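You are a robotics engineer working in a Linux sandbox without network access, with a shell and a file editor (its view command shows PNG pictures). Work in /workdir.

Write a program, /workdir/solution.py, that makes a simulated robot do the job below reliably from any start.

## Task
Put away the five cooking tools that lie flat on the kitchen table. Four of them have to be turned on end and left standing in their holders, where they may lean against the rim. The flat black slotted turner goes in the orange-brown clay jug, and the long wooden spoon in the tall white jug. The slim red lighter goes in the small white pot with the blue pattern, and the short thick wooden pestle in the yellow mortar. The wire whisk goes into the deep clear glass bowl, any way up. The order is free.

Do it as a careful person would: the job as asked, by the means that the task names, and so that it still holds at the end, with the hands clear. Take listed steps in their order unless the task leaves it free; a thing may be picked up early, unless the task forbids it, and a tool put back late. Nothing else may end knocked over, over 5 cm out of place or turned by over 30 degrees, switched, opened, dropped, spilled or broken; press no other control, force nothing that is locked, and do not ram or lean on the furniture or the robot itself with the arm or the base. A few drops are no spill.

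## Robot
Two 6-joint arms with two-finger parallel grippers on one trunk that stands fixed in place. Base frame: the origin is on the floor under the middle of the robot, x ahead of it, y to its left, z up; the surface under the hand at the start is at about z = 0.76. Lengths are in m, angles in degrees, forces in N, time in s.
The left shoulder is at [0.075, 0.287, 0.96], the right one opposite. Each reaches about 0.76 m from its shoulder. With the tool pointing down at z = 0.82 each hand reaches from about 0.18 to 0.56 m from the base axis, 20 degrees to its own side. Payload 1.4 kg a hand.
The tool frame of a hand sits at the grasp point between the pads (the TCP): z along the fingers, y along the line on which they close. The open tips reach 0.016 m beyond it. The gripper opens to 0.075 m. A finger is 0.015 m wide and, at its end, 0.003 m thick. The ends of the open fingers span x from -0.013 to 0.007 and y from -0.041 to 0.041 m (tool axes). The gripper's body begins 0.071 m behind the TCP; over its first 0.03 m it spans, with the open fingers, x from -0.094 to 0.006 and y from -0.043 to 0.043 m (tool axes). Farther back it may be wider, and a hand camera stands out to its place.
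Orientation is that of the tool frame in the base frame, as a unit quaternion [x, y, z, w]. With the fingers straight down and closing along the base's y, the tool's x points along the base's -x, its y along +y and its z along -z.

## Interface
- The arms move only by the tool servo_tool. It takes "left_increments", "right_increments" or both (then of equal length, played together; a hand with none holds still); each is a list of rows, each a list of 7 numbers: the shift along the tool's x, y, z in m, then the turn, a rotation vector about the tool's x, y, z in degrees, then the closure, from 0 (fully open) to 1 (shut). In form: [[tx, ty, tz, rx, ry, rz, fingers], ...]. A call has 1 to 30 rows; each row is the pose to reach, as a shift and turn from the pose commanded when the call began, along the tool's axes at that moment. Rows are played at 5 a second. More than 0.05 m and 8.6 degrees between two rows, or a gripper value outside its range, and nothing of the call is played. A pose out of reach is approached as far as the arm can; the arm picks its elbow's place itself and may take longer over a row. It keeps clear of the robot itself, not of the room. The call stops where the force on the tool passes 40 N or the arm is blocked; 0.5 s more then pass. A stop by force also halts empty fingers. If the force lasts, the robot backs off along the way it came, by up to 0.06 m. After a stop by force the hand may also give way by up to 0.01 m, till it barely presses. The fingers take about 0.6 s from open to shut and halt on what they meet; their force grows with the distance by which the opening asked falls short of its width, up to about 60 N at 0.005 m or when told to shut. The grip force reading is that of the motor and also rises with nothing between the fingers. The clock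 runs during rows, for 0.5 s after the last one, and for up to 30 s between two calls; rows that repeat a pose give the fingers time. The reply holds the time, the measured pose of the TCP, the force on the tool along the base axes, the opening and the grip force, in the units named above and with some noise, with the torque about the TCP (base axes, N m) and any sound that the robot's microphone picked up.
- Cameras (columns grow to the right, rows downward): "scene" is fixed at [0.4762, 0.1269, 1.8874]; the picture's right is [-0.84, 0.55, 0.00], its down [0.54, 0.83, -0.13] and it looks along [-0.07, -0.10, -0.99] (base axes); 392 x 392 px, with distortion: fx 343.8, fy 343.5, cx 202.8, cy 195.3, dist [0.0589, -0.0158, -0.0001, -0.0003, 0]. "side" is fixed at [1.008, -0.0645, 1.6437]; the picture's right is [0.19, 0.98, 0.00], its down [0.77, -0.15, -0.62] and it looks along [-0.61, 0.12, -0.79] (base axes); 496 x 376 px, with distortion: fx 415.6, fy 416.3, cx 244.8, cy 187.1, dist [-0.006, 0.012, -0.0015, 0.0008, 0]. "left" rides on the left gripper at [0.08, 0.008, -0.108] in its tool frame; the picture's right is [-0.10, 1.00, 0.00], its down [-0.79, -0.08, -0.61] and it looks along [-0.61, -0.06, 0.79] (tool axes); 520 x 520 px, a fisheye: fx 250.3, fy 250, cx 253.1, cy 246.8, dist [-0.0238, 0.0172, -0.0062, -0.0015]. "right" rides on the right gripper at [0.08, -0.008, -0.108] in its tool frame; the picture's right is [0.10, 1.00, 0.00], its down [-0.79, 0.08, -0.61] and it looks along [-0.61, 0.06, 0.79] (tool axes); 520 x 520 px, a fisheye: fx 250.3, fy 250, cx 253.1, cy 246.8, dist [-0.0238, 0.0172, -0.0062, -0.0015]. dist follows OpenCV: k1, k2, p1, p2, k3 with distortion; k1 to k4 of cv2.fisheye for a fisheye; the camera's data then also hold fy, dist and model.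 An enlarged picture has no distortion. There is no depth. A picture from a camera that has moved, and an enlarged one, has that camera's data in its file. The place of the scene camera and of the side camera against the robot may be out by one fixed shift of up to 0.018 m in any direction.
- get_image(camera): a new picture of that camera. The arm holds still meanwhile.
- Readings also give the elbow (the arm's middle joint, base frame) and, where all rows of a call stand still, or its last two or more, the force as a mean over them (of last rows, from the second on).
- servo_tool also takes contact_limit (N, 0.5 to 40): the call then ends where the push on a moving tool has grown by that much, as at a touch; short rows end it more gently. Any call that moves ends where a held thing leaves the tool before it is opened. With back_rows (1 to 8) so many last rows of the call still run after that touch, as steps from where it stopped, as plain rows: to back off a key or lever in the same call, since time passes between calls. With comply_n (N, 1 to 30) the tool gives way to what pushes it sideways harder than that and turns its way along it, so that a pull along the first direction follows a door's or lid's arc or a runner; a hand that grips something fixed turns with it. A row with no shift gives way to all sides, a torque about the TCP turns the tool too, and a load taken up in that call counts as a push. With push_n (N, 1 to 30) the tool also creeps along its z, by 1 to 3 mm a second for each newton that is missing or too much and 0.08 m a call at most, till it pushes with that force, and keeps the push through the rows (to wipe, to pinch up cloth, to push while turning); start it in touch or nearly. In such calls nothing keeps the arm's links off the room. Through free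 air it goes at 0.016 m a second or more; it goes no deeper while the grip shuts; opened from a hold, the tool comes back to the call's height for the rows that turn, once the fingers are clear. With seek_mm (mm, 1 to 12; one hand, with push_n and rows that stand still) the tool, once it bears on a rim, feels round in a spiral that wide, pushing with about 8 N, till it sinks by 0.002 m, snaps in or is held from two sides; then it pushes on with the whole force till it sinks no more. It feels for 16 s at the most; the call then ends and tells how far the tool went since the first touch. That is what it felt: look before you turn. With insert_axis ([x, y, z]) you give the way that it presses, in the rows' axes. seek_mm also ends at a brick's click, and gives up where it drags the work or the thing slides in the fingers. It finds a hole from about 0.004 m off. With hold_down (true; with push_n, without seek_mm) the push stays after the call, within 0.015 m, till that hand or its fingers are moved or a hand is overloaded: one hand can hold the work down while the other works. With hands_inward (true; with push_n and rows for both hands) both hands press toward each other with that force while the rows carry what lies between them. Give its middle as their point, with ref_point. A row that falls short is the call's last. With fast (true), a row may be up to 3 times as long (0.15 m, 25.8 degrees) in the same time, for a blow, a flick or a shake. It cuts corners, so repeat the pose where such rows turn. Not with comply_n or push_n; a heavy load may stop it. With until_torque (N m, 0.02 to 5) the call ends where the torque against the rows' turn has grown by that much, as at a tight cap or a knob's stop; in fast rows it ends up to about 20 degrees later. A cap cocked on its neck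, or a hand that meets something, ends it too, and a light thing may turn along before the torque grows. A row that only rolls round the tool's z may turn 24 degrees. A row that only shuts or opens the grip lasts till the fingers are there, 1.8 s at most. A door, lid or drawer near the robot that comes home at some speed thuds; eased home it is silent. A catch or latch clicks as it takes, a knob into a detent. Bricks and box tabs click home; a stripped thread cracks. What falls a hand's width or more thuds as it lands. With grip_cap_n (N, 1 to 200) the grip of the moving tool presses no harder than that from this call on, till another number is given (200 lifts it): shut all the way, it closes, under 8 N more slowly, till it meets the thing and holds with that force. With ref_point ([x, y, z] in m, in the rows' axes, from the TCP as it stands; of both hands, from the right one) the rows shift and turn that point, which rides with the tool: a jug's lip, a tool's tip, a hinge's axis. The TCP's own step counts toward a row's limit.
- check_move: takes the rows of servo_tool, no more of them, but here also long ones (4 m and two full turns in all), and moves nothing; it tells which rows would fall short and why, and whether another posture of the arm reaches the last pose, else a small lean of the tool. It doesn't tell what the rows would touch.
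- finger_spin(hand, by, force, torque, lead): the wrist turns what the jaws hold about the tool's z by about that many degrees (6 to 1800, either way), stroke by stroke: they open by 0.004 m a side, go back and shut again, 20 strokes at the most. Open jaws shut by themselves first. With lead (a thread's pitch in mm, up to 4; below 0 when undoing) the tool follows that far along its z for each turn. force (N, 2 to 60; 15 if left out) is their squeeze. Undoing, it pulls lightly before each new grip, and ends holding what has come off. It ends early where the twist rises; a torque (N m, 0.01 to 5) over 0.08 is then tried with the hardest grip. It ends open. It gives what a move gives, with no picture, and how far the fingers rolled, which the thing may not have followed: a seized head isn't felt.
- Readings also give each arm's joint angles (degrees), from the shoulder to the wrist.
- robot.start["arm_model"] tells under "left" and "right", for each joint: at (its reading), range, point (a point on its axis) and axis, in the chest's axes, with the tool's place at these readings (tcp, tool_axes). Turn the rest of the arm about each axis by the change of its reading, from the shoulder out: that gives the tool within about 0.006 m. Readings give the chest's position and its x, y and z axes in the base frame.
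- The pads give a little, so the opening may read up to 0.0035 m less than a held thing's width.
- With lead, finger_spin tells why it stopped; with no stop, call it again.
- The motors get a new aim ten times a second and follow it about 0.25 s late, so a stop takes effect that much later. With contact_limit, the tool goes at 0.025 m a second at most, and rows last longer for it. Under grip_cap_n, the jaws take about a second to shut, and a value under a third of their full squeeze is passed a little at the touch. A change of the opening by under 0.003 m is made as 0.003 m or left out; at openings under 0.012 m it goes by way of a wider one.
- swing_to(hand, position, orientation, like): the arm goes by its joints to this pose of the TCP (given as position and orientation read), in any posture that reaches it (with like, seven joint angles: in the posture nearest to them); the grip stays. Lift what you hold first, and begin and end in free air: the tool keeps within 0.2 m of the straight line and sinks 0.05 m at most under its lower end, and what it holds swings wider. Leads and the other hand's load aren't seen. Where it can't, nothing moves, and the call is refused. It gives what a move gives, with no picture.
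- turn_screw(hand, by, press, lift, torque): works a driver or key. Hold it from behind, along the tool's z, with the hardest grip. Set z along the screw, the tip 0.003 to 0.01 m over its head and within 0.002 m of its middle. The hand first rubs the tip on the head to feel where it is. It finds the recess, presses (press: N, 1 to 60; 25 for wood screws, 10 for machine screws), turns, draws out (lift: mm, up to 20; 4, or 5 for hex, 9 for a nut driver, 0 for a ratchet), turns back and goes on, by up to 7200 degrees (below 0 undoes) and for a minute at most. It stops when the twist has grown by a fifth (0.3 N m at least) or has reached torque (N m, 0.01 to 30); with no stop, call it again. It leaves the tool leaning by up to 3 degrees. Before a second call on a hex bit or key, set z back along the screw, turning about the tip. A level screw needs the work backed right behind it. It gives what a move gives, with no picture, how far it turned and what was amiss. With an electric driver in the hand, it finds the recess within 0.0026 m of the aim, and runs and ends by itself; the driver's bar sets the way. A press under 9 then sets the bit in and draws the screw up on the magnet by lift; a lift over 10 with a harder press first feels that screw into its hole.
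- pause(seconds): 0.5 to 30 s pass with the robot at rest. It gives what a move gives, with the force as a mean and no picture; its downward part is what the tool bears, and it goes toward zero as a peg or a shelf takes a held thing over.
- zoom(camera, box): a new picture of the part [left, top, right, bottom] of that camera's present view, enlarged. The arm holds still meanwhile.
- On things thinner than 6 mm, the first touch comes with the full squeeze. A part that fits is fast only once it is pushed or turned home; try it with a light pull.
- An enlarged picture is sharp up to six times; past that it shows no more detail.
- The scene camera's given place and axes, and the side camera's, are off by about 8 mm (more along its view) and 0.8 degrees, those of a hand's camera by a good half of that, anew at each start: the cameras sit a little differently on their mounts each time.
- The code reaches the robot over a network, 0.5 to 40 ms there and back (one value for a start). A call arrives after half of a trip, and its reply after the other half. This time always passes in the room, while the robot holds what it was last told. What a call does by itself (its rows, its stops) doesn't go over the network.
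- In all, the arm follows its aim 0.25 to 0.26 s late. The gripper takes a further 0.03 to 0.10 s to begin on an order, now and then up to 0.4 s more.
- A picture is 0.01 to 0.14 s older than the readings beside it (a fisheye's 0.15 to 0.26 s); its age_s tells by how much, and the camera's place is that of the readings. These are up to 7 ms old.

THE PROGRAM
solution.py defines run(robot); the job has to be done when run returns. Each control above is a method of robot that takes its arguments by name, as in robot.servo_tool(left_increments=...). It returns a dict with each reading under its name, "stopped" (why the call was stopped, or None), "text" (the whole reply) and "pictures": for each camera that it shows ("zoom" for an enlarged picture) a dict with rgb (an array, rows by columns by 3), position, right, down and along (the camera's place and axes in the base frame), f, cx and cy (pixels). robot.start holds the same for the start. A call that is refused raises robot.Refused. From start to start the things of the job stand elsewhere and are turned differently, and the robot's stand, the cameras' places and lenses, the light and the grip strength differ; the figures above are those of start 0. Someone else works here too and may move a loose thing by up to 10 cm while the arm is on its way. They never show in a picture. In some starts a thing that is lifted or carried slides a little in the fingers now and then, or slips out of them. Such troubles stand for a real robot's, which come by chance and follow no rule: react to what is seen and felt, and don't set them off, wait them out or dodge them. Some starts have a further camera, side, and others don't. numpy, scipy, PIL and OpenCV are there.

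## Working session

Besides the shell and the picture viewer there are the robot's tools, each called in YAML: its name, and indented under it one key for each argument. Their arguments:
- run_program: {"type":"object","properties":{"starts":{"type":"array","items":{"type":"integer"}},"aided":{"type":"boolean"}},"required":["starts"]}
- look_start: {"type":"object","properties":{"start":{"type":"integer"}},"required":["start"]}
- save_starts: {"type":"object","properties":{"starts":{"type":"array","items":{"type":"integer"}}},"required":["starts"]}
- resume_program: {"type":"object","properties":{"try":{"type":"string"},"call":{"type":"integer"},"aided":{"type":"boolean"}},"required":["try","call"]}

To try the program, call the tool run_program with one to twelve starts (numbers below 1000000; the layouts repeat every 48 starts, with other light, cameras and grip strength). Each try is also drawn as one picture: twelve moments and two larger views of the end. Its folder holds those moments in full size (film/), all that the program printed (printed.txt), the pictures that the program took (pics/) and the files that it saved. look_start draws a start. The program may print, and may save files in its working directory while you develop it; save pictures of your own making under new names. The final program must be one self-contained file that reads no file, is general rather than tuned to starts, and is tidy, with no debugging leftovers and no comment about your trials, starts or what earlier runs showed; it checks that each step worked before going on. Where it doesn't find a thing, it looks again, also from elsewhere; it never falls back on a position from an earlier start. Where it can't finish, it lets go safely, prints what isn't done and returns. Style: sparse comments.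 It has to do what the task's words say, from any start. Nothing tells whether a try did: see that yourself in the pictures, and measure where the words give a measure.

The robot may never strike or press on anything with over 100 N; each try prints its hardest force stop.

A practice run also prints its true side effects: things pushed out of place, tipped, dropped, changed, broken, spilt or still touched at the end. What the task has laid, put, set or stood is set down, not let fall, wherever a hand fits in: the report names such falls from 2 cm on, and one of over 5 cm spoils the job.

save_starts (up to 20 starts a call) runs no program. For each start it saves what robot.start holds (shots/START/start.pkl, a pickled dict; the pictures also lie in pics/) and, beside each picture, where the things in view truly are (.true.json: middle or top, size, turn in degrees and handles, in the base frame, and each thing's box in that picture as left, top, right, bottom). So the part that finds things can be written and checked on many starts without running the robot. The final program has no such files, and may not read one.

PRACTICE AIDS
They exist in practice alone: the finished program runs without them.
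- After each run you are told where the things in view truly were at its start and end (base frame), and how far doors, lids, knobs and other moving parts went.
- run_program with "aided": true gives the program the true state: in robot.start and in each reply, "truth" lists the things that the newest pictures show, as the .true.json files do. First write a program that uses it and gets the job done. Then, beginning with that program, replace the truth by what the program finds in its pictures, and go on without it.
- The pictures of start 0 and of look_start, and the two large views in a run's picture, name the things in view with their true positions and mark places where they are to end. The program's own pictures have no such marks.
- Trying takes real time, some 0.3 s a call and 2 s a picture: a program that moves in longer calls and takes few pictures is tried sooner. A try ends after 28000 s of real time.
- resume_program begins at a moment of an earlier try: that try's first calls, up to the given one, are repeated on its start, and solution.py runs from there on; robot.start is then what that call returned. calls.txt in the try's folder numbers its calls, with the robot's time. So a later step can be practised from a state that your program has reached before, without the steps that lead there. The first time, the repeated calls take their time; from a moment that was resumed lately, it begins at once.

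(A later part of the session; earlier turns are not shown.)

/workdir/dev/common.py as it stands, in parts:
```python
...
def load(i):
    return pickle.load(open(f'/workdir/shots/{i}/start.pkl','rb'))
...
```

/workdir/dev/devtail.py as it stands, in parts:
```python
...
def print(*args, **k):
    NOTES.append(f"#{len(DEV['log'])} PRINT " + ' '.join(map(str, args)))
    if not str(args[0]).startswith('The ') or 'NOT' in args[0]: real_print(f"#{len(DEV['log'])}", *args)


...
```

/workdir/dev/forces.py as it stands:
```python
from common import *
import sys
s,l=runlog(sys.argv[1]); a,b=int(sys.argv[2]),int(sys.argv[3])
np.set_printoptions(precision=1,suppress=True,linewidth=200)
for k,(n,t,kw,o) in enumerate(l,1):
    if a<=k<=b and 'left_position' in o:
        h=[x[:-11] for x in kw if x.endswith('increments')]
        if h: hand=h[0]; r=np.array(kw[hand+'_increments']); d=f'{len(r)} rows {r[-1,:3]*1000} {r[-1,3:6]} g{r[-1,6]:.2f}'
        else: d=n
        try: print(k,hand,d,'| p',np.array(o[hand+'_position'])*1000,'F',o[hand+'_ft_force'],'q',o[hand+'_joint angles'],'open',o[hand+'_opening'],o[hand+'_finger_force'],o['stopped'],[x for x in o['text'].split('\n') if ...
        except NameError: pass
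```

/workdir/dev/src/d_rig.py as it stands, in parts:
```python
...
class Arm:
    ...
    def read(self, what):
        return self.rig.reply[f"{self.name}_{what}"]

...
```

run_program:
  starts: [378,375,337,344,346,354,364,308]
  aided: true

```text
start 378: the program ran to its end; ended at 702 s after 525 calls; force stops 1, the hardest at 40 N; side effects: none; picture: runs/012_start378/film.png
truly, at the start (base frame, m): pestle middle [0.416, -0.302, 0.783], turned -84.0 degrees; mortar top [0.722, -0.259, 0.774], turned -83.0 degrees; turner middle [0.386, 0.219, 0.77], turned -85.0 degrees; clay jug top [0.628, 0.063, 0.765], turned -88.0 degrees; wooden spoon middle [0.403, -0.18, 0.77], turned -91.0 degrees; milk jug top [0.67, -0.07, 0.765], turned -90.0 degrees; lighter middle [0.545, 0.017, 0.766], turned 0.0 degrees; lighter pot top [0.497, -0.149, 0.765], turned 87.0 degrees; whisk middle [0.522, 0.259, 0.787], turned 90.0 degrees; glass bowl middle [0.751, 0.378, 0.796], turned -81.0 degrees; blue and white pot middle [0.497, -0.149, 0.808], turned 87.0 degrees; clay jug middle [0.644, 0.063, 0.843], turned -88.0 degrees; mug middle [0.62, -0.542, 0.806], turned -130.0 degrees; water glass middle [0.64, -0.4, 0.808], turned -90.0 degrees
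truly, at the end (base frame, m): pestle middle [0.732, -0.213, 0.857], turned 152.0 degrees; mortar top [0.722, -0.259, 0.774], turned -83.0 degrees; turner middle [0.629, 0.016, 0.908], turned -94.0 degrees; wooden spoon middle [0.689, -0.052, 0.903], turned 49.0 degrees; milk jug top [0.67, -0.07, 0.765], turned -90.0 degrees; lighter middle [0.506, -0.166, 0.829], turned 14.0 degrees; lighter pot top [0.497, -0.149, 0.765], turned 87.0 degrees; whisk middle [0.787, 0.453, 0.84], turned 82.0 degrees; glass bowl middle [0.751, 0.379, 0.796], turned -79.0 degrees
#70 Trying again: the right arm stopped: stopped in row 1 (right hand): the force on the tool passed its limit at 40 N (the readings are from after the stop); the commanded pose is now the measured one
#366 Trying again: something is in the way of the right arm

start 375: the program ran to its end; ended at 604 s after 438 calls; force stops 0; side effects: none; picture: runs/012_start375/film.png
truly, at the start (base frame, m): pestle middle [0.416, -0.302, 0.783], turned -84.0 degrees; mortar top [0.737, -0.272, 0.774], turned 8.0 degrees; turner middle [0.4, 0.17, 0.77], turned -90.0 degrees; clay jug top [0.664, 0.095, 0.765], turned 93.0 degrees; wooden spoon middle [0.403, -0.18, 0.77], turned -91.0 degrees; milk jug top [0.639, -0.063, 0.765], turned -1.0 degrees; lighter middle [0.545, 0.017, 0.766], turned 0.0 degrees; lighter pot top [0.492, -0.17, 0.765], turned -76.0 degrees; whisk middle [0.482, 0.267, 0.787], turned -90.0 degrees; glass bowl middle [0.731, 0.36, 0.796], turned -70.0 degrees; blue and white pot middle [0.492, -0.17, 0.808], turned -76.0 degrees; mug middle [0.62, -0.542, 0.806], turned -130.0 degrees; water glass middle [0.64, -0.4, 0.808], turned -90.0 degrees; clay jug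 middle [0.648, 0.094, 0.843], turned 93.0 degrees
truly, at the end (base frame, m): pestle middle [0.755, -0.315, 0.857], turned 76.0 degrees; mortar top [0.737, -0.272, 0.774], turned 8.0 degrees; turner middle [0.695, 0.062, 0.907], turned -47.0 degrees; wooden spoon middle [0.666, -0.064, 0.903], turned -3.0 degrees; milk jug top [0.639, -0.063, 0.765], turned -1.0 degrees; lighter middle [0.494, -0.189, 0.828], turned -6.0 degrees; lighter pot top [0.492, -0.17, 0.765], turned -76.0 degrees; whisk middle [0.754, 0.434, 0.839], turned 83.0 degrees; glass bowl middle [0.731, 0.36, 0.796], turned -70.0 degrees
#88 Trying again: something is in the way of the right arm

start 337: the program ran to its end; ended at 492 s after 363 calls; force stops 0; side effects: none; picture: runs/012_start337/film.png
truly, at the start (base frame, m): pestle middle [0.466, -0.302, 0.783], turned -84.0 degrees; mortar top [0.738, -0.263, 0.774], turned 12.0 degrees; turner middle [0.43, 0.174, 0.77], turned 95.0 degrees; clay jug top [0.717, 0.108, 0.765], turned 6.0 degrees; wooden spoon middle [0.453, -0.18, 0.77], turned -91.0 degrees; lighter middle [0.595, 0.017, 0.766], turned 0.0 degrees; whisk middle [0.539, 0.266, 0.787], turned 90.0 degrees; glass bowl middle [0.688, 0.385, 0.796], turned 8.0 degrees; blue and white pot middle [0.545, -0.118, 0.808], turned -103.0 degrees
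truly, at the end (base frame, m): pestle middle [0.711, -0.302, 0.858], turned 33.0 degrees; mortar top [0.738, -0.263, 0.774], turned 12.0 degrees; turner middle [0.763, 0.111, 0.907], turned 2.0 degrees; clay jug top [0.717, 0.108, 0.765], turned 6.0 degrees; wooden spoon middle [0.725, -0.069, 0.903], turned -10.0 degrees; milk jug top [0.698, -0.067, 0.765], turned -37.0 degrees; lighter middle [0.55, -0.123, 0.823], turned -140.0 degrees; whisk middle [0.725, 0.459, 0.838], turned 81.0 degrees; glass bowl middle [0.688, 0.385, 0.796], turned 8.0 degrees
#278 Trying again: the left arm stopped: stopped in row 6 (left hand): the held thing left the tool; the commanded pose is now the measured one

start 344: the program ran to its end; ended at 938 s after 568 calls; force stops 0; side effects: none; picture: runs/012_start344/film.png
truly, at the start (base frame, m): pestle middle [0.416, -0.352, 0.783], turned -84.0 degrees; mortar top [0.607, -0.292, 0.774], turned 94.0 degrees; turner middle [0.374, 0.173, 0.77], turned -92.0 degrees; clay jug top [0.66, 0.04, 0.765], turned -90.0 degrees; wooden spoon middle [0.403, -0.23, 0.77], turned -91.0 degrees; milk jug top [0.655, -0.133, 0.765], turned 15.0 degrees; lighter middle [0.545, -0.033, 0.766], turned 0.0 degrees; lighter pot top [0.536, -0.157, 0.765], turned 3.0 degrees; whisk middle [0.476, 0.112, 0.787], turned 83.0 degrees; glass bowl middle [0.639, 0.223, 0.796], turned 179.0 degrees; blue and white pot middle [0.536, -0.157, 0.808], turned 3.0 degrees; mortar middle [0.607, -0.292, 0.804], turned 94.0 degrees; milk jug middle [0.667, -0.13, 0.835], turned 15.0 degrees
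truly, at the end (base frame, m): pestle middle [0.606, -0.287, 0.859], turned 177.0 degrees; mortar top [0.607, -0.292, 0.774], turned 94.0 degrees; turner middle [0.69, 0.004, 0.908], turned -54.0 degrees; wooden spoon middle [0.684, -0.135, 0.913], turned -7.0 degrees; milk jug top [0.655, -0.133, 0.765], turned 15.0 degrees; lighter middle [0.533, -0.15, 0.823], turned -139.0 degrees; lighter pot top [0.536, -0.157, 0.765], turned 3.0 degrees; whisk middle [0.635, 0.299, 0.844], turned 87.0 degrees; glass bowl middle [0.639, 0.223, 0.796], turned 179.0 degrees
#86 Trying again: the pestle has been moved
#219 Trying again: the whisk has been moved
#441 Trying again: the left arm stopped: stopped in row 4 (left hand): the held thing left the tool; the commanded pose is now the measured one

start 346: the program ran to its end; ended at 569 s after 429 calls; force stops 0; side effects: none; picture: runs/012_start346/film.png
truly, at the start (base frame, m): pestle middle [0.416, -0.302, 0.783], turned -84.0 degrees; mortar top [0.607, -0.242, 0.774], turned -173.0 degrees; turner middle [0.369, 0.21, 0.77], turned 101.0 degrees; clay jug top [0.677, 0.132, 0.765], turned 74.0 degrees; wooden spoon middle [0.403, -0.18, 0.77], turned -91.0 degrees; lighter middle [0.545, 0.017, 0.766], turned 0.0 degrees; lighter pot top [0.515, -0.107, 0.765], turned -89.0 degrees; whisk middle [0.48, 0.25, 0.787], turned -90.0 degrees; glass bowl middle [0.683, 0.374, 0.796], turned 98.0 degrees; blue and white pot middle [0.515, -0.107, 0.808], turned -89.0 degrees; mortar middle [0.607, -0.242, 0.804], turned -173.0 degrees
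truly, at the end (base frame, m): pestle middle [0.584, -0.202, 0.855], turned -164.0 degrees; mortar top [0.607, -0.242, 0.774], turned -173.0 degrees; turner middle [0.711, 0.102, 0.908], turned -46.0 degrees; clay jug top [0.677, 0.132, 0.765], turned 74.0 degrees; wooden spoon middle [0.727, -0.086, 0.912], turned -1.0 degrees; milk jug top [0.697, -0.085, 0.765], turned -12.0 degrees; lighter middle [0.533, -0.108, 0.828], turned 91.0 degrees; lighter pot top [0.515, -0.107, 0.765], turned -89.0 degrees; whisk middle [0.757, 0.344, 0.841], turned -40.0 degrees; glass bowl middle [0.683, 0.374, 0.796], turned 98.0 degrees
#247 Trying again: the lighter can't be brought into the pot as it is held

start 354: the program ran to its end; ended at 480 s after 341 calls; force stops 0; side effects: none; picture: runs/012_start354/film.png
truly, at the start (base frame, m): pestle middle [0.416, -0.302, 0.783], turned -84.0 degrees; mortar top [0.702, -0.19, 0.774], turned 16.0 degrees; turner middle [0.341, 0.157, 0.77], turned 95.0 degrees; clay jug top [0.66, 0.09, 0.765], turned -90.0 degrees; wooden spoon middle [0.403, -0.18, 0.77], turned -91.0 degrees; milk jug top [0.63, -0.033, 0.765], turned -3.0 degrees; lighter middle [0.545, 0.017, 0.766], turned 0.0 degrees; lighter pot top [0.505, -0.207, 0.765], turned 167.0 degrees; whisk middle [0.48, 0.25, 0.787], turned -90.0 degrees; glass bowl middle [0.702, 0.377, 0.796], turned -66.0 degrees; blue and white pot middle [0.505, -0.207, 0.808], turned 167.0 degrees; milk jug middle [0.642, -0.034, 0.835], turned -3.0 degrees
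truly, at the end (base frame, m): pestle middle [0.669, -0.225, 0.856], turned 62.0 degrees; mortar top [0.702, -0.19, 0.774], turned 16.0 degrees; turner middle [0.705, 0.086, 0.908], turned 2.0 degrees; clay jug top [0.66, 0.09, 0.765], turned -90.0 degrees; wooden spoon middle [0.657, -0.035, 0.903], turned -6.0 degrees; milk jug top [0.63, -0.033, 0.765], turned -3.0 degrees; lighter middle [0.494, -0.197, 0.827], turned -135.0 degrees; lighter pot top [0.505, -0.207, 0.765], turned 167.0 degrees; whisk middle [0.723, 0.455, 0.84], turned 91.0 degrees; glass bowl middle [0.702, 0.377, 0.796], turned -66.0 degrees

start 364: the program ran to its end; ended at 600 s after 440 calls; force stops 0; side effects: none; picture: runs/012_start364/film.png
truly, at the start (base frame, m): pestle middle [0.466, -0.302, 0.783], turned -84.0 degrees; mortar top [0.664, -0.25, 0.774], turned 106.0 degrees; turner middle [0.428, 0.233, 0.77], turned -92.0 degrees; clay jug top [0.728, 0.098, 0.765], turned 8.0 degrees; wooden spoon middle [0.453, -0.18, 0.77], turned -91.0 degrees; lighter middle [0.595, 0.017, 0.766], turned 0.0 degrees; lighter pot top [0.58, -0.09, 0.765], turned -90.0 degrees; whisk middle [0.514, 0.236, 0.787], turned 90.0 degrees; glass bowl middle [0.665, 0.369, 0.796], turned 0.0 degrees; blue and white pot middle [0.58, -0.09, 0.808], turned -90.0 degrees
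truly, at the end (base frame, m): pestle middle [0.64, -0.291, 0.858], turned 37.0 degrees; mortar top [0.664, -0.25, 0.774], turned 106.0 degrees; turner middle [0.774, 0.104, 0.907], turned 10.0 degrees; wooden spoon middle [0.702, -0.069, 0.903], turned 54.0 degrees; lighter middle [0.599, -0.091, 0.828], turned -90.0 degrees; lighter pot top [0.58, -0.09, 0.765], turned -90.0 degrees; whisk middle [0.68, 0.445, 0.846], turned 91.0 degrees; glass bowl middle [0.665, 0.369, 0.796], turned 0.0 degrees
#207 Trying again: something is in the way of the left arm
#303 Trying again: the right arm stopped: stopped in row 19 (right hand): the held thing left the tool; the commanded pose is now the measured one

start 308: the program ran to its end; ended at 607 s after 456 calls; force stops 0; side effects: none; picture: runs/012_start308/film.png
truly, at the start (base frame, m): pestle middle [0.416, -0.252, 0.783], turned -84.0 degrees; mortar top [0.761, -0.218, 0.774], turned 78.0 degrees; turner middle [0.38, 0.23, 0.77], turned -90.0 degrees; clay jug top [0.668, 0.137, 0.765], turned 13.0 degrees; wooden spoon middle [0.403, -0.13, 0.77], turned -91.0 degrees; milk jug top [0.653, -0.047, 0.765], turned 71.0 degrees; lighter middle [0.545, 0.067, 0.766], turned 0.0 degrees; lighter pot top [0.501, -0.088, 0.765], turned 49.0 degrees; whisk middle [0.495, 0.307, 0.787], turned 102.0 degrees; glass bowl middle [0.744, 0.404, 0.796], turned -87.0 degrees; blue and white pot middle [0.501, -0.088, 0.808], turned 49.0 degrees; clay jug middle [0.664, 0.152, 0.843], turned 13.0 degrees; milk jug middle [0.657, -0.035, 0.835], turned 71.0 degrees
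truly, at the end (base frame, m): pestle middle [0.763, -0.265, 0.857], turned 111.0 degrees; mortar top [0.761, -0.218, 0.774], turned 78.0 degrees; turner middle [0.7, 0.106, 0.908], turned -43.0 degrees; wooden spoon middle [0.669, -0.027, 0.903], turned 55.0 degrees; milk jug top [0.653, -0.047, 0.765], turned 71.0 degrees; lighter middle [0.502, -0.106, 0.829], turned -12.0 degrees; lighter pot top [0.501, -0.088, 0.765], turned 49.0 degrees; whisk middle [0.788, 0.476, 0.835], turned 72.0 degrees; glass bowl middle [0.744, 0.404, 0.796], turned -87.0 degrees
#177 Trying again: the whisk has been moved
```

```bash
cd /workdir/dev; cat > nn.sh <<'EOF'
#!/bin/bash
# nn.sh start a b : notes between calls
d=$(ls -d /workdir/runs/*_start$1 | tail -1)
awk -v a=$2 -v b=$3 '{n=substr($1,2)+0} n>=a && n<=b' $d/notes.txt | grep -v -e vessel -e TEXT ${4:+-e $4} | cut -d' ' -f1,3- | cut -c1-190
EOF
chmod +x nn.sh; ./nn.sh 378 58 72; python3 forces.py 012_start378 64 76 | cut -c1-170; echo; ./nn.sh 378 352 372;  python3 forces.py 012_start378 362 370 | cut -c1-170;  python3 ev.py 012_start378 64 361
```

```text
#58 review morta=0.533 clay =0.399 white=0.388 pot=0.505 bowl=0.196 turne=0.567 light=0.495 whisk=0.420 spoon=0.300 pestl=0.177
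#58 plan pestle 4.329 right [ 0.145 -0.524 -0.279  1.     2.   ] 0
#59 route [145.4 123.   93.9  94.1 111.4  98.2  95.1  28.2]
#62 bias right [-0.133 -0.083 -0.335 -0.83   0.051 -2.521]
#64 track pestle 0.243 (0.236 0.173 0.106) [pestle mid [ 0.42  -0.304  0.779] x [-0.997 -0.073 -0.015] err [ 4 -2 -4] true yaw -84.0 tilt 87]
#65 descend 0.837 [-2.71  -0.215 -1.345]
#66 descend 0.802 [1.66  0.112 2.083]
#67 descend 0.790 [-0.47  -0.467 -0.767]
#68 STOPPED stopped in row 1 (right hand): the force on the tool passed its limit at 40 N (the readings are from after the stop); the commanded pose is now the measured one
#70 Trying again: the right arm stopped: stopped in row 1 (right hand): the force on the tool passed its limit at 40 N (the readings are from after the stop); the commanded pose is now the m
#70 route [ 35.9  99.6  97.  128.1 152.5 164.5 174.7 147. ]
65 right 2 rows [4.9 1.  7.7] [-1.   0.6 -0.5] g0.38 | p [ 353.8 -307.2  834.2] F [-0.4, 0.3, 2.5] q [-11.6, 1.7, 0.0, 142.6, 7.8, 70.1, -6.8] open 0.047 0.1 None []
66 right 3 rows [13.9 -7.7 27.9] [ 0.  -0.3  0.1] g0.38 | p [ 357.9 -306.7  804.2] F [-0.4, -0.1, 1.9] q [-11.4, 8.4, 0.0, 145.1, -1.8, 69.9, -6.5] open 0.047 0.0 None []
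67 right 2 rows [ 8.3 -3.3 10.2] [0.1 0.1 0. ] g0.38 | p [ 355.7 -307.3  790. ] F [0.2, 0.7, 3.0] q [-11.6, 11.3, 0.0, 146.5, -6.0, 69.9, -6.5] open 0.047 0.0 None []
68 right 1 rows [ 3.1 -1.3  6. ] [ 0.2  0.  -0. ] g0.38 | p [ 356.9 -307.1  785.5] F [-0.7, -0.4, 0.5] q [-11.6, 12.5, 0.0, 146.6, -7.3, 69.9, -6.5] open 0.047 0.0 stoppe
69 right 3 rows [0. 0. 0.] [0. 0. 0.] g0.38 | p [ 356.9 -307.1  785.5] F [-1.3, 1.0, 1.0] q [-11.6, 12.5, 0.0, 146.6, -7.3, 69.9, -6.5] open 0.047 0.1 None ['stops so far
70 right 4 rows [-29.3  14.1 -47.2] [0. 0. 0.] g0.38 | p [ 352.2 -306.1  838. ] F [-0.1, -0.4, -3.2] q [-11.6, 0.8, 0.0, 142.3, 9.2, 69.9, -6.5] open 0.047 0.0 None ['sto
71 right 17 rows [  37.3 -239.6 -378.8] [50.1 -9.3 61.6] g0.38 | p [ 151.6 -630.1 1076.5] F [0.2, 5.9, -4.5] q [-74.9, 0.1, 0.0, 84.7, 64.8, 89.3, 0.0] open 0.047 0.1 Non

#352 bias right [ 0.2  0.5 -0.3 -1.7  0.5 -5.3]
#354 gauge (0.501 0.406) [-2.011 -1.131 -0.253 -1.883  0.946 -2.873] [spoon mid [ 0.405 -0.185  0.812] x [-0.071 -0.997  0.011] err [ 5 -4  0] true yaw -93.0 tilt 11]
#354 placing 0.449 [0.156 0.    0.988] [0.156 0.    0.988]
#354 route [22.8 50.3 69.6 71.3 80.  58.8 64.1 45.3]
#357 bias right [0. 0. 0. 0. 0. 0.]
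#359 track white jug 0.470 (0.315) [white jug mid [ 0.673 -0.079  0.912] x [-0.03 -1.   -0.  ]]
#359 gauge (0.376 0.312) [ 1.4 -0.2  0.1 -0.4 -2.2  6.9] [spoon mid [ 0.681 -0.08   1.131] x [ 0.137 -0.002  0.991] err [ 3 -5  0] true yaw 3.0 tilt 82]
#359 placing 0.925 [0.156 0.    0.988] [0.156 0.    0.988]
#361 descend 1.114 [  4.3   3.2 -18.3]
#362 descend 1.068 [-0.215 -0.158  1.209]
#363 descend 1.023 [-2.  -1.7 25.2]
#366 Trying again: something is in the way of the right arm
#366 lay 180 1.160
#366 route [ 16.   79.6 116.5 111.   74.8  55.3  50.2  37. ]
#370 bias right [0. 0. 0. 0. 0. 0.]
#372 gauge (0.301 0.239) [ 1.9  1.8  0.5 -1.6  2.6  4.7] [spoon mid [ 0.537 -0.388  0.832] x [-0.491 -0.87  -0.046] err [ 0 -8  3] true yaw -119.0 tilt 10]
362 right 2 rows [27.4 -4.2 -4.5] [ 0.  -1.3  1.6] g1.00 | p [ 674.2  -67.9 1080.3] F [9.5, 6.3, 0.7] q [31.3, 44.4, 0.0, 67.2, -24.8, 136.0, -2.2] open 0.0095 52.5 None 
363 right 3 rows [46.1 -0.  -1.8] [-0.2 -0.3  0.1] g1.00 | p [ 671.8  -69.9 1058.8] F [-0.7, -0.3, 3.0] q [31.3, 45.0, 0.0, 73.5, -34.6, 136.0, -2.3] open 0.0095 51.9 Non
364 right 2 rows [-20.    3.4   3.4] [-0.2  1.8 -1.9] g1.00 | p [ 674.4  -67.5 1068.4] F [-7.2, -4.5, -3.3] q [31.3, 45.1, 0.0, 68.9, -27.2, 136.0, -2.4] open 0.0095 51.3
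365 right 4 rows [-55.9   0.    2.5] [ 0.  -0.3  0.2] g1.00 | p [ 676.9  -66.  1113.8] F [-0.7, -0.3, -2.8] q [31.3, 45.0, 0.0, 58.0, -15.2, 135.9, -2.4] open 0.0095 52.4
366 right 2 rows [-20.5  -2.2  -1. ] [-0.1 -0.9  1. ] g1.00 | p [ 676.7  -67.  1127.2] F [-0.8, 0.8, -3.7] q [31.2, 44.6, 0.0, 56.2, -13.7, 135.6, -2.5] open 0.0095 51.8 
367 right 30 rows [ 236.2 -467.3  -68.7] [79.5 49.8 48.9] g1.00 | p [ 504.9 -505.5  900. ] F [-8.5, 2.2, -2.3] q [-21.1, 47.5, 0.0, 55.3, 70.5, 115.1, 81.9] open 0.0095 5
368 right 5 rows [102.8  -9.5   5.2] [ 3.4 15.1 14.9] g1.00 | p [ 519.  -415.3  837.8] F [7.4, -1.7, -0.8] q [-15.5, 47.4, 0.0, 69.2, 62.9, 100.5, 103.8] open 0.0095 52.1
369 right pause | p [ 518.9 -415.3  837.8] F [7.5, -1.6, -0.8] q [-15.5, 47.4, 0.0, 69.2, 62.9, 100.5, 103.8] open 0.0095 51.6 None ['stops so far: 1, the hardest at 40 NTraceback (most recent call last):
  File "/workdir/dev/ev.py", line 27, in <module>
    k,_,sel=a.partition(':'); e=[e for e in E if e['k']==int(k)][-1]; V,T,tb=build(e)
                                ~~~~~~~~~~~~~~~~~~~~~~~~~~~~~~~~^^^^
IndexError: list index out of range
```

```bash
cd /workdir/dev; ./nn.sh 375 74 92 bias; python3 forces.py 012_start375 80 88 | cut -c1-170; echo; ./nn.sh 364 188 210 bias;  python3 forces.py 012_start364 198 208 | cut -c1-170; echo; ./nn.sh 346 222 275 descend;  ./nn.sh 364 290 310 descend; python3 forces.py 012_start364 302 305 | cut -c1-170
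```

```text
#74 gauge (0.491 0.370) [ 1.035 -2.244 -0.458  2.278  0.945 -0.165] [pestle mid [ 0.398 -0.304  0.823] x [-0.992 -0.08   0.096] err [-9 -4 -7] true yaw -83.0 tilt 85]
#74 placing 2.510 [-0.401 -0.27   0.876] [-0.265 -0.265  0.927]
#74 route [24.9 75.7 75.5 44.9 50.5 45.7 53.3 51.8]
#80 track mortar 0.447 (0.443 0.152) [mortar mid [ 0.731 -0.275  0.846] x [0.999 0.047 0.   ]]
#80 gauge (0.324 0.330) [-6.7 -0.1  0.2 -6.7 -3.7  9.2] [pestle mid [ 0.681 -0.297  0.978] x [-0.404 -0.282  0.87 ] err [-7 -4 -6] true yaw 63.0 tilt 30]
#80 placing 12.418 [-0.401  0.26   0.878] [-0.265  0.265  0.927]
#80 route [49.7 58.5 55.8 56.9 49.2 56.2 51.2 51.4]
#86 track mortar 0.467 (0.465 0.170) [mortar mid [ 0.731 -0.275  0.846] x [0.999 0.047 0.   ]]
#86 gauge (0.468 0.372) [ 0.739  0.586 -2.853  0.197  1.995  0.395] [pestle mid [ 0.689 -0.253  0.96 ] x [-0.337  0.275  0.9  ] err [-5 -6 -6] true yaw -174.0 tilt 28]
#86 placing 1.574 [-0.401  0.26   0.878] [-0.265  0.265  0.927]
#88 descend 0.991 [ 0.3  1.  22.5]
#88 Trying again: something is in the way of the right arm
#88 lay 180 0.706
#88 route [44.4 41.3 59.7 42.5 49.9 40.6 22.  27.5]
81 right 30 rows [-65.2  56.6  63.6] [-39.8 -31.3 139.7] g1.00 | p [ 667.6 -321.6  934.8] F [-7.1, 0.0, -1.8] q [-5.6, 47.7, 0.0, 57.7, 29.3, 82.2, 20.6] open 0.0234 59.1
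82 right 19 rows [-17.  129.9 -60.5] [-14.5  32.1  85.7] g1.00 | p [ 672.4 -221.6 1020.7] F [6.6, -0.6, 0.0] q [-5.5, 47.1, 0.0, 57.4, 30.5, 51.4, 109.5] open 0.0234 59.0
83 right pause | p [ 672.4 -221.6 1020.7] F [5.4, -1.4, -0.7] q [-5.5, 47.1, 0.0, 57.4, 30.5, 51.4, 109.5] open 0.0234 59.0 None []
87 right 2 rows [10.7  5.3 -8. ] [-2.4  2.3 -2.3] g1.00 | p [ 669.7 -218.5 1033.8] F [7.2, -1.3, 0.2] q [-5.4, 45.2, 0.0, 60.3, 26.3, 49.8, 109.7] open 0.0234 58.8 None [
88 right 3 rows [-26.3 -17.4  21. ] [ 0.4 -0.4  0.2] g1.00 | p [ 673.9 -218.8 1018.8] F [-0.1, 0.1, 2.0] q [-5.4, 45.6, 0.0, 64.0, 20.1, 49.8, 110.0] open 0.0234 59.3 Non

#188 descend 0.782 [-1.632 -1.483 -1.449]
#189 shut 0.023 0.021
#194 gauge (0.564 0.423) [-7.4 -0.3 -0.8  3.8  2.1 -0.4] [lighter mid [0.578 0.019 0.807] x [-0.006 -1.    -0.002] err [-6  4 -1] true yaw 0.0 tilt 90]
#194 placing 2.452 [-0.135  0.135 -0.982] [-0.135  0.135 -0.982]
#194 route [-3.3 35.4 49.2 44.3 56.8 69.  46.5 38.2]
#200 track pot 0.524 (0.524) [pot mid [ 0.574 -0.086  0.856] x [ 1.    -0.027 -0.   ]]
#200 gauge (0.566 0.452) [-3.6 -0.7  0.1  1.   0.9 -2.3] [lighter mid [ 0.58  -0.089  0.986] x [-0.128  0.141 -0.982] err [-4  3 -1] true yaw -126.0 tilt 169]
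#200 placing 2.139 [-0.135  0.135 -0.982] [-0.135  0.135 -0.982]
#202 descend 0.991 [ -1.3  -0.3 -18.5]
#203 descend 0.951 [ 1.1 -0.2  3.8]
#204 descend 0.911 [ 3.5 -2.8 21.6]
#207 Trying again: something is in the way of the left arm
#207 lay 180 4.456
#207 route [30.  61.5 59.5 44.6 43.1 39.6 36.5 12.5]
201 left 2 rows [ 8.7 -0.6  6. ] [3.3 0.3 0.6] g1.00 | p [ 573.7 -100.6 1046.2] F [-5.5, 4.4, -1.8] q [37.0, 46.8, 0.0, 44.4, 26.2, 86.3, 0.6] open 0.021 57.7 None []
202 left 3 rows [38.2  3.7 18.5] [ 0.8  0.1 -0.5] g1.00 | p [573.1 -98.9 984.9] F [2.4, -1.6, -0.4] q [36.5, 46.0, 0.0, 58.5, 14.8, 84.8, 0.6] open 0.021 57.8 None []
203 left 2 rows [18.2  2.2 10.2] [-0.2 -1.7 -0.2] g1.00 | p [574.8 -98.3 967.8] F [1.9, -1.5, -0.1] q [36.4, 45.1, 0.0, 65.7, 6.3, 84.9, 0.9] open 0.021 57.8 None []
204 left 3 rows [39.2  1.8 18.7] [-0.   0.6 -0. ] g1.00 | p [ 576.9 -100.7  946.2] F [-2.9, 1.4, 1.2] q [36.4, 46.1, 0.0, 69.8, -0.3, 84.9, 0.9] open 0.021 57.4 None []
205 left 2 rows [-14.3  -1.  -11.2] [-0.1  1.8 -0.2] g1.00 | p [571.7 -96.4 946.5] F [-5.5, 3.3, -2.3] q [36.4, 46.0, 0.0, 67.5, 5.4, 84.9, 0.9] open 0.021 57.1 None []
206 left 4 rows [-51.5  -3.2 -24.7] [-0.1 -1.4  0.1] g1.00 | p [574.4 -98.4 994. ] F [-6.8, 4.7, -5.0] q [36.4, 45.4, 0.0, 58.2, 14.7, 84.9, 1.1] open 0.021 58.1 None []
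207 left 2 rows [-17.3  -1.3  -9.3] [ 0.  -0.8  0.1] g1.00 | p [ 573.   -99.4 1014.5] F [-7.5, 5.8, -4.3] q [36.6, 45.0, 0.0, 54.7, 17.9, 85.0, 1.1] open 0.021 58.1 None 
208 left 30 rows [ 233.4  274.5 -263.7] [ -57.4   15.4 -128.6] g1.00 | p [489.5 326.5 924.9] F [2.3, 0.6, 1.9] q [-14.3, 24.8, 0.0, 91.1, 52.1, 77.1, 87.5] open 0.0208 57

#229 review morta=0.450 clay =0.520 white=0.497 pot=0.540 bowl=0.328 turne=0.601 spoon=0.558 pestl=0.514 whisk=0.356 light=0.567
#229 plan lighter 0.843 left [ 0.118  0.     0.    -1.     1.   ] 0
#230 route [142.1 143.  139.6 163.8 202.6 155.3  78.2  28.9]
#233 bias left [ 0.2  0.1 -0.4 -2.3 -2.3 -3.9]
#235 track lighter 0.553 (0.546 0.408 0.305) [lighter mid [0.472 0.152 0.766] x [0.502 0.865 0.003] err [ 0 -3  0] true yaw 150.0 tilt 90]
#239 bias left [-0.   0.2  0.5 -1.9  4.8  1.3]
#239 near lighter 0.071
#242 shut 0.019 0.021
#245 bias left [ 0.671  0.334  0.212 -1.62   1.582 -2.297]
#247 gauge (0.112 0.144 -0.003 -0.000 -0.017 -0.019 -0.044 -0.041 -0.051 -0.059 -0.092 0.012 0.044 -0.092) [  5.1   2.2  -0.5  28.2  -1.5 -11.4] [lighter mid [0.488 0.172 0.807] x [ 0.501  0
#247 placing inf [0.191 0.    0.982] [0.191 0.    0.982]
#247 Trying again: the lighter can't be brought into the pot as it is held
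#247 lay 180 0.847
#247 route [26.9 35.  47.  45.  44.7 42.7 35.8 31. ]
#250 bias left [ 0.535  0.151 -0.507 -0.716 -0.846 -2.573]
#252 gauge (0.299 0.243) [ 5.4  0.5 -0.1  3.6 -0.7  2.5] [lighter mid [0.47  0.154 0.838] x [-0.003  1.    -0.014] err [  0 -45  -2] true yaw -180.0 tilt 89]
#262 bias left [ 0.554 -0.217 -0.169 -0.978  0.622 -0.17 ]
#264 track lighter 0.372 (0.507 0.315 0.248) [lighter mid [0.47  0.174 0.765] x [0.022 1.    0.001] err [ -2 -21  -1] true yaw 179.0 tilt 90]
#264 route [ 33.9 147.6 224.6 208.8 180.5 140.9 115.5 146.8]
#273 review morta=0.448 clay =0.523 white=0.496 pot=0.539 bowl=0.324 turne=0.602 spoon=0.564 pestl=0.511 whisk=0.363 light=0.554
#273 plan lighter 1.503 left [ 0.118 -0.175  0.    -1.     1.   ] 0
#274 route [149.1 152.2 140.3 156.1 197.8 184.6 102.2  21.4]
#290 bias right [-0.   0.9  0.5 -0.7 -9.  -1.4]
#292 track spoon 0.554 (0.570 0.463 0.454) [spoon mid [ 0.453 -0.176  0.769] x [-0.058 -0.998  0.005] err [-3  4  1] true yaw -94.0 tilt 13]
#297 shut 0.010 0.010
#300 bias right [ -0.    0.8   0.3   0.9 -13.5   0.8]
#302 gauge (0.389 0.308) [ 3.2 -0.4 -0.4  1.9  3.4 -2.3] [spoon mid [ 0.447 -0.176  0.809] x [-0.062 -0.998  0.017] err [-5  4 -2] true yaw -94.0 tilt 11]
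#302 placing 0.669 [-0.146 -0.103  0.984] [0.156 0.    0.988]
#302 route [24.2 64.9 88.1 77.1 78.3 55.5 53.5 41.7]
#303 STOPPED stopped in row 19 (right hand): the held thing left the tool; the commanded pose is now the measured one
#303 Trying again: the right arm stopped: stopped in row 19 (right hand): the held thing left the tool; the commanded pose is now the measured one
303 right 30 rows [ 185.6  159.6 -285.8] [-68.4 -68.6 -77.1] g1.00 | p [ 480.3 -115.8  998.1] F [2.4, 1.2, -0.1] q [27.1, 18.2, 0.0, 84.0, 45.4, 110.0, 46.0] open 0.0 44.
304 right 3 rows [0. 0. 0.] [0. 0. 0.] g0.93 | p [ 480.3 -116.   997.9] F [0.1, -0.5, 0.4] q [27.0, 18.2, 0.0, 84.0, 45.4, 109.9, 46.0] open 0.006 0.1 None []
305 right 3 rows [0. 0. 0.] [0. 0. 0.] g0.68 | p [ 480.3 -115.9  997.9] F [1.1, 0.7, 0.1] q [27.0, 18.2, 0.0, 84.0, 45.4, 109.9, 46.0] open 0.024 0.1 None []
```

```bash
cd /workdir/runs; grep -h " near " 012*/notes.txt | awk '{a[$4]=a[$4]" "$5} END{for(k in a) print k,a[k]}'; grep -h " left 0" 01[12]*/notes.txt | awk '{a[$5]=a[$5]" "$4} END{for(k in a) print k,a[k]}'; grep -c "search" 012*/notes.txt; for f in 012*/notes.txt; do python3 - $f <<'EOF'
import sys,re,pickle
E=pickle.load(open(sys.argv[1].replace('notes.txt','log.pkl'),'rb'))[2]
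print(sys.argv[1][:13],[(e['k'],sorted(e['missing'])) for e in E if e['tag']=='tour'],open(sys.argv[1]).read().split('\n')[-2])
EOF
done
```

```text
lighter  0.471 0.519 0.531 0.501 0.417 0.071 0.395 0.486 0.472 0.489 0.420 0.316 0.486 0.523
turner  0.538 0.504 0.490 0.491 0.395 0.527 0.532 0.409 0.387 0.407
whisk  0.346 0.291 0.318 0.361 0.409 0.383 0.384 0.400
[turner  0.329 0.261 0.080 0.217 0.374 0.174 0.213 0.117 0.161 0.285 0.158 0.155 0.260
[whisk  0.429 0.436 0.380 0.338 0.351 0.299 0.374 0.406 0.358 0.384 0.447 0.392 0.307
[lighter  0.376 0.464 0.440 0.368 0.316 0.362 0.333 0.292 0.402 0.457 0.505 0.420 0.361
[pestle  0.364 0.261 0.305 0.235 0.241 0.431 0.211 0.125 0.190 0.273 0.274 0.362 0.285
[spoon  0.200 0.371 0.223 0.312 0.387 0.322 0.329 0.107 0.306 0.256 0.287 0.238 0.293
012_start308/notes.txt:22
012_start337/notes.txt:21
012_start344/notes.txt:39
012_start346/notes.txt:21
012_start354/notes.txt:21
012_start364/notes.txt:22
012_start375/notes.txt:21
012_start378/notes.txt:22
012_start308/ [(122, ['spoon']), (208, ['whisk'])] #456 c218 end
012_start337/ [(312, ['turner'])] #363 c200 end
012_start344/ [(80, ['bowl', 'clay jug', 'lighter', 'mortar', 'pot', 'spoon', 'turner', 'whisk', 'white jug']), (117, ['lighter', 'pestle', 'spoon']), (213, ['pestle', 'spoon']), (250, ['whisk']), (374, ['lighter', 'pot']), (493, ['turner']), (568, ['turner'])] #568 c299 end
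012_start346/ [(134, ['spoon'])] #429 c223 end
012_start354/ [(130, ['spoon'])] #341 c200 end
012_start364/ [(127, ['spoon']), (337, ['spoon'])] #440 c213 end
012_start375/ [(138, ['spoon'])] #438 c217 end
012_start378/ [(101, ['pestle']), (525, ['white jug'])] #525 c237 end
```

View /workdir/runs/012_start308/film.png

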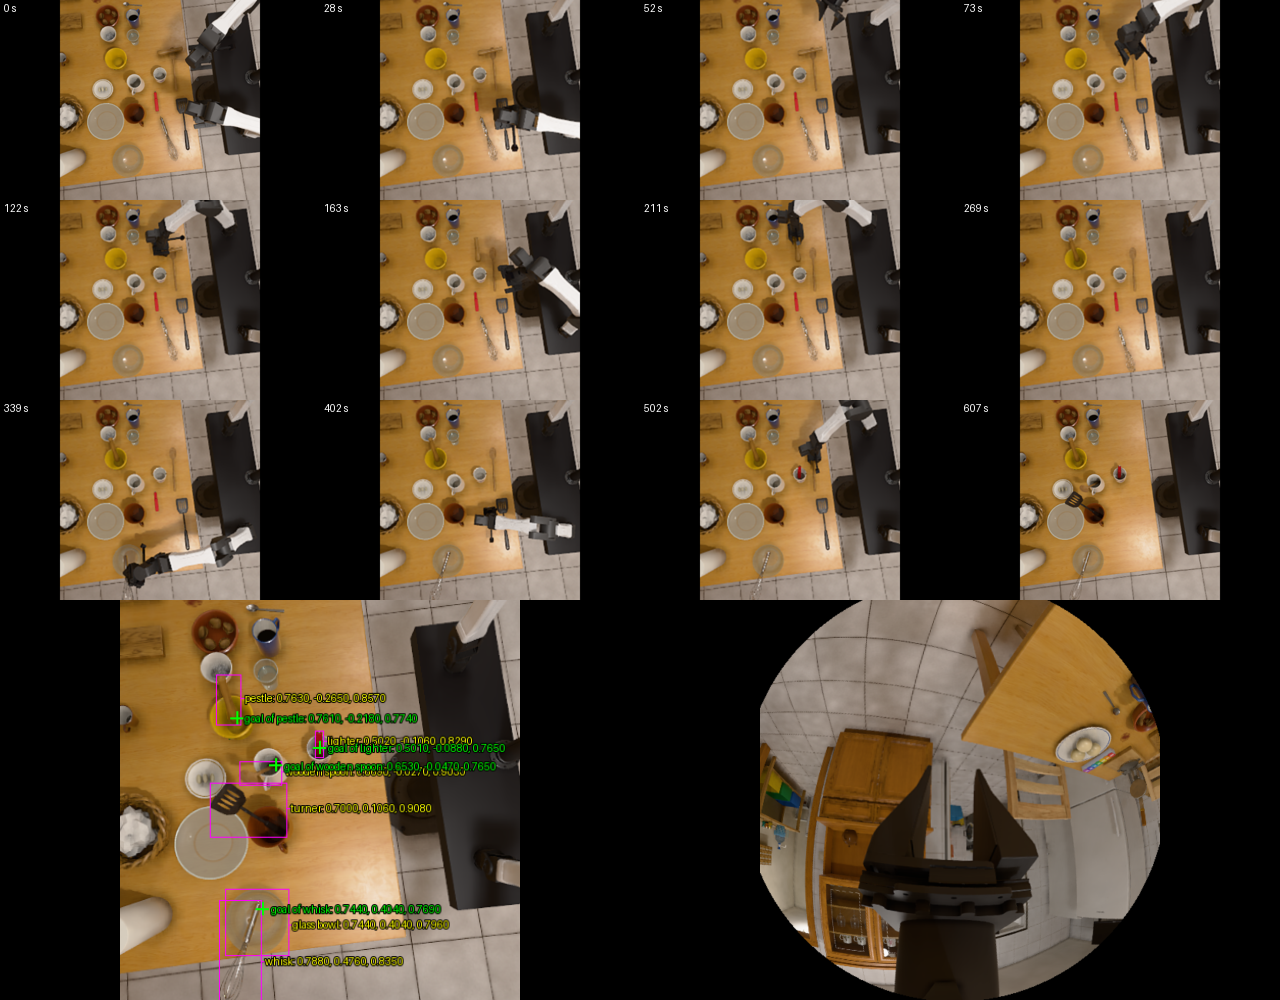

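```bash
cd /workdir/dev; ./nn.sh 344 50 90 route | grep -v bias | cut -c1-210 | tail -32; ./nn.sh 344 0 600 | grep review;  ./nn.sh 378 490 600 route | grep -e review -e search; python3 ev.py 012_start344 58:01234567
```

```text
#50 search mortar () ()
#50 search clay jug () ()
#50 search white jug () ()
#50 search pot () ()
#50 search bowl () ()
#50 search turner () ()
#50 search lighter () ()
#50 search whisk () ()
#50 search spoon () ()
#50 search pestle (0.151 0.149 0.144) ([pestle mid [0.465 0.046 0.778] x [ 0.148  0.988 -0.051] err [ 49 398  -5] true yaw -84.0 tilt 87])
#50 survey pestl=0.034 ([0. 0. 0. 0. 0. 0.] [0. 0. 0. 0. 0. 0.]) ([ 0.537 -0.151  0.855])
#58 review pestl=0.028
#80 search mortar (0.279) ([mortar mid [ 0.607 -0.286  0.846] x [0.999 0.038 0.   ]])
#80 search clay jug (0.370) ([clay jug mid [0.662 0.043 0.926] x [ 0.998 -0.061  0.   ]])
#80 search white jug (0.205) ([white jug mid [ 0.658 -0.128  0.912] x [ 1.    -0.026  0.   ]])
#80 search pot (0.346) ([pot mid [ 0.536 -0.154  0.855] x [1.    0.014 0.   ]])
#80 search bowl (0.249) ([bowl mid [0.644 0.227 0.831] x [0.998 0.056 0.   ]])
#80 search turner (0.385) ([turner mid [0.379 0.175 0.776] x [-0.03  -1.    -0.001] err [5 2 6] true yaw -92.0 tilt 0])
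#80 search lighter () ()
#80 search whisk (0.209 0.206) ([whisk mid [0.486 0.062 0.781] x [ 0.078 -0.997 -0.007] err [ 10 -50  -6] true yaw 83.0 tilt 0])
#80 search spoon () ()
#80 plan pestle 6.097 left [ 0.145 -0.349  0.    -1.     2.   ] 0
#86 track pestle 0.052 (0.142 0.131 0.102) [pestle mid [0.481 0.042 0.779] x [ 0.147  0.986 -0.081] err [ 65 394  -4] true yaw -84.0 tilt 87]
#86 Trying again: the pestle has been moved
#58 review pestl=0.028
#95 review pestl=0.293 morta=0.416 clay =0.289 white=0.283 pot=0.378 bowl=0.231 turne=0.495 whisk=0.192
#173 review morta=0.330 clay =0.296 white=0.288 pot=0.377 bowl=0.243 turne=0.493 whisk=0.182 light=0.450 spoon=0.226 pestl=0.173
#228 review morta=0.343 clay =0.290 white=0.284 pot=0.374 bowl=0.230 turne=0.493 whisk=0.364 light=0.447 spoon=0.325 pestl=0.099
#300 review morta=0.345 clay =0.304 white=0.281 pot=0.377 bowl=0.197 turne=0.492 light=0.445 spoon=0.321 pestl=0.125 whisk=0.322
#352 review morta=0.338 clay =0.301 white=0.269 pot=0.229 bowl=0.205 turne=0.494 spoon=0.326 pestl=0.104 whisk=0.349 light=0.423
#427 review morta=0.333 clay =0.279 white=0.240 pot=0.379 bowl=0.199 turne=0.488 pestl=0.115 whisk=0.345 light=0.360 spoon=0.210
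#453 review morta=0.334 clay =0.282 white=0.232 pot=0.376 bowl=0.200 pestl=0.117 whisk=0.347 light=0.359 spoon=0.264
#546 review morta=0.348 clay =0.260 white=0.234 pot=0.383 bowl=0.201 pestl=0.127 whisk=0.355 light=0.363 spoon=0.258 turne=0.202
#503 review morta=0.527 clay =0.371 white=0.308 pot=0.450 bowl=0.270 pestl=0.329 whisk=0.388 light=0.485 spoon=0.363 turne=0.322
#503 search turner (0.678) ([turner mid [0.631 0.005 0.904] x [-0.023 -0.439  0.898] err [  2 -11  -4] true yaw -94.0 tilt 59])
#525 search white jug (0.245) ([white jug mid [ 0.674 -0.078  0.912] x [ 0.999  0.046 -0.   ]])
```

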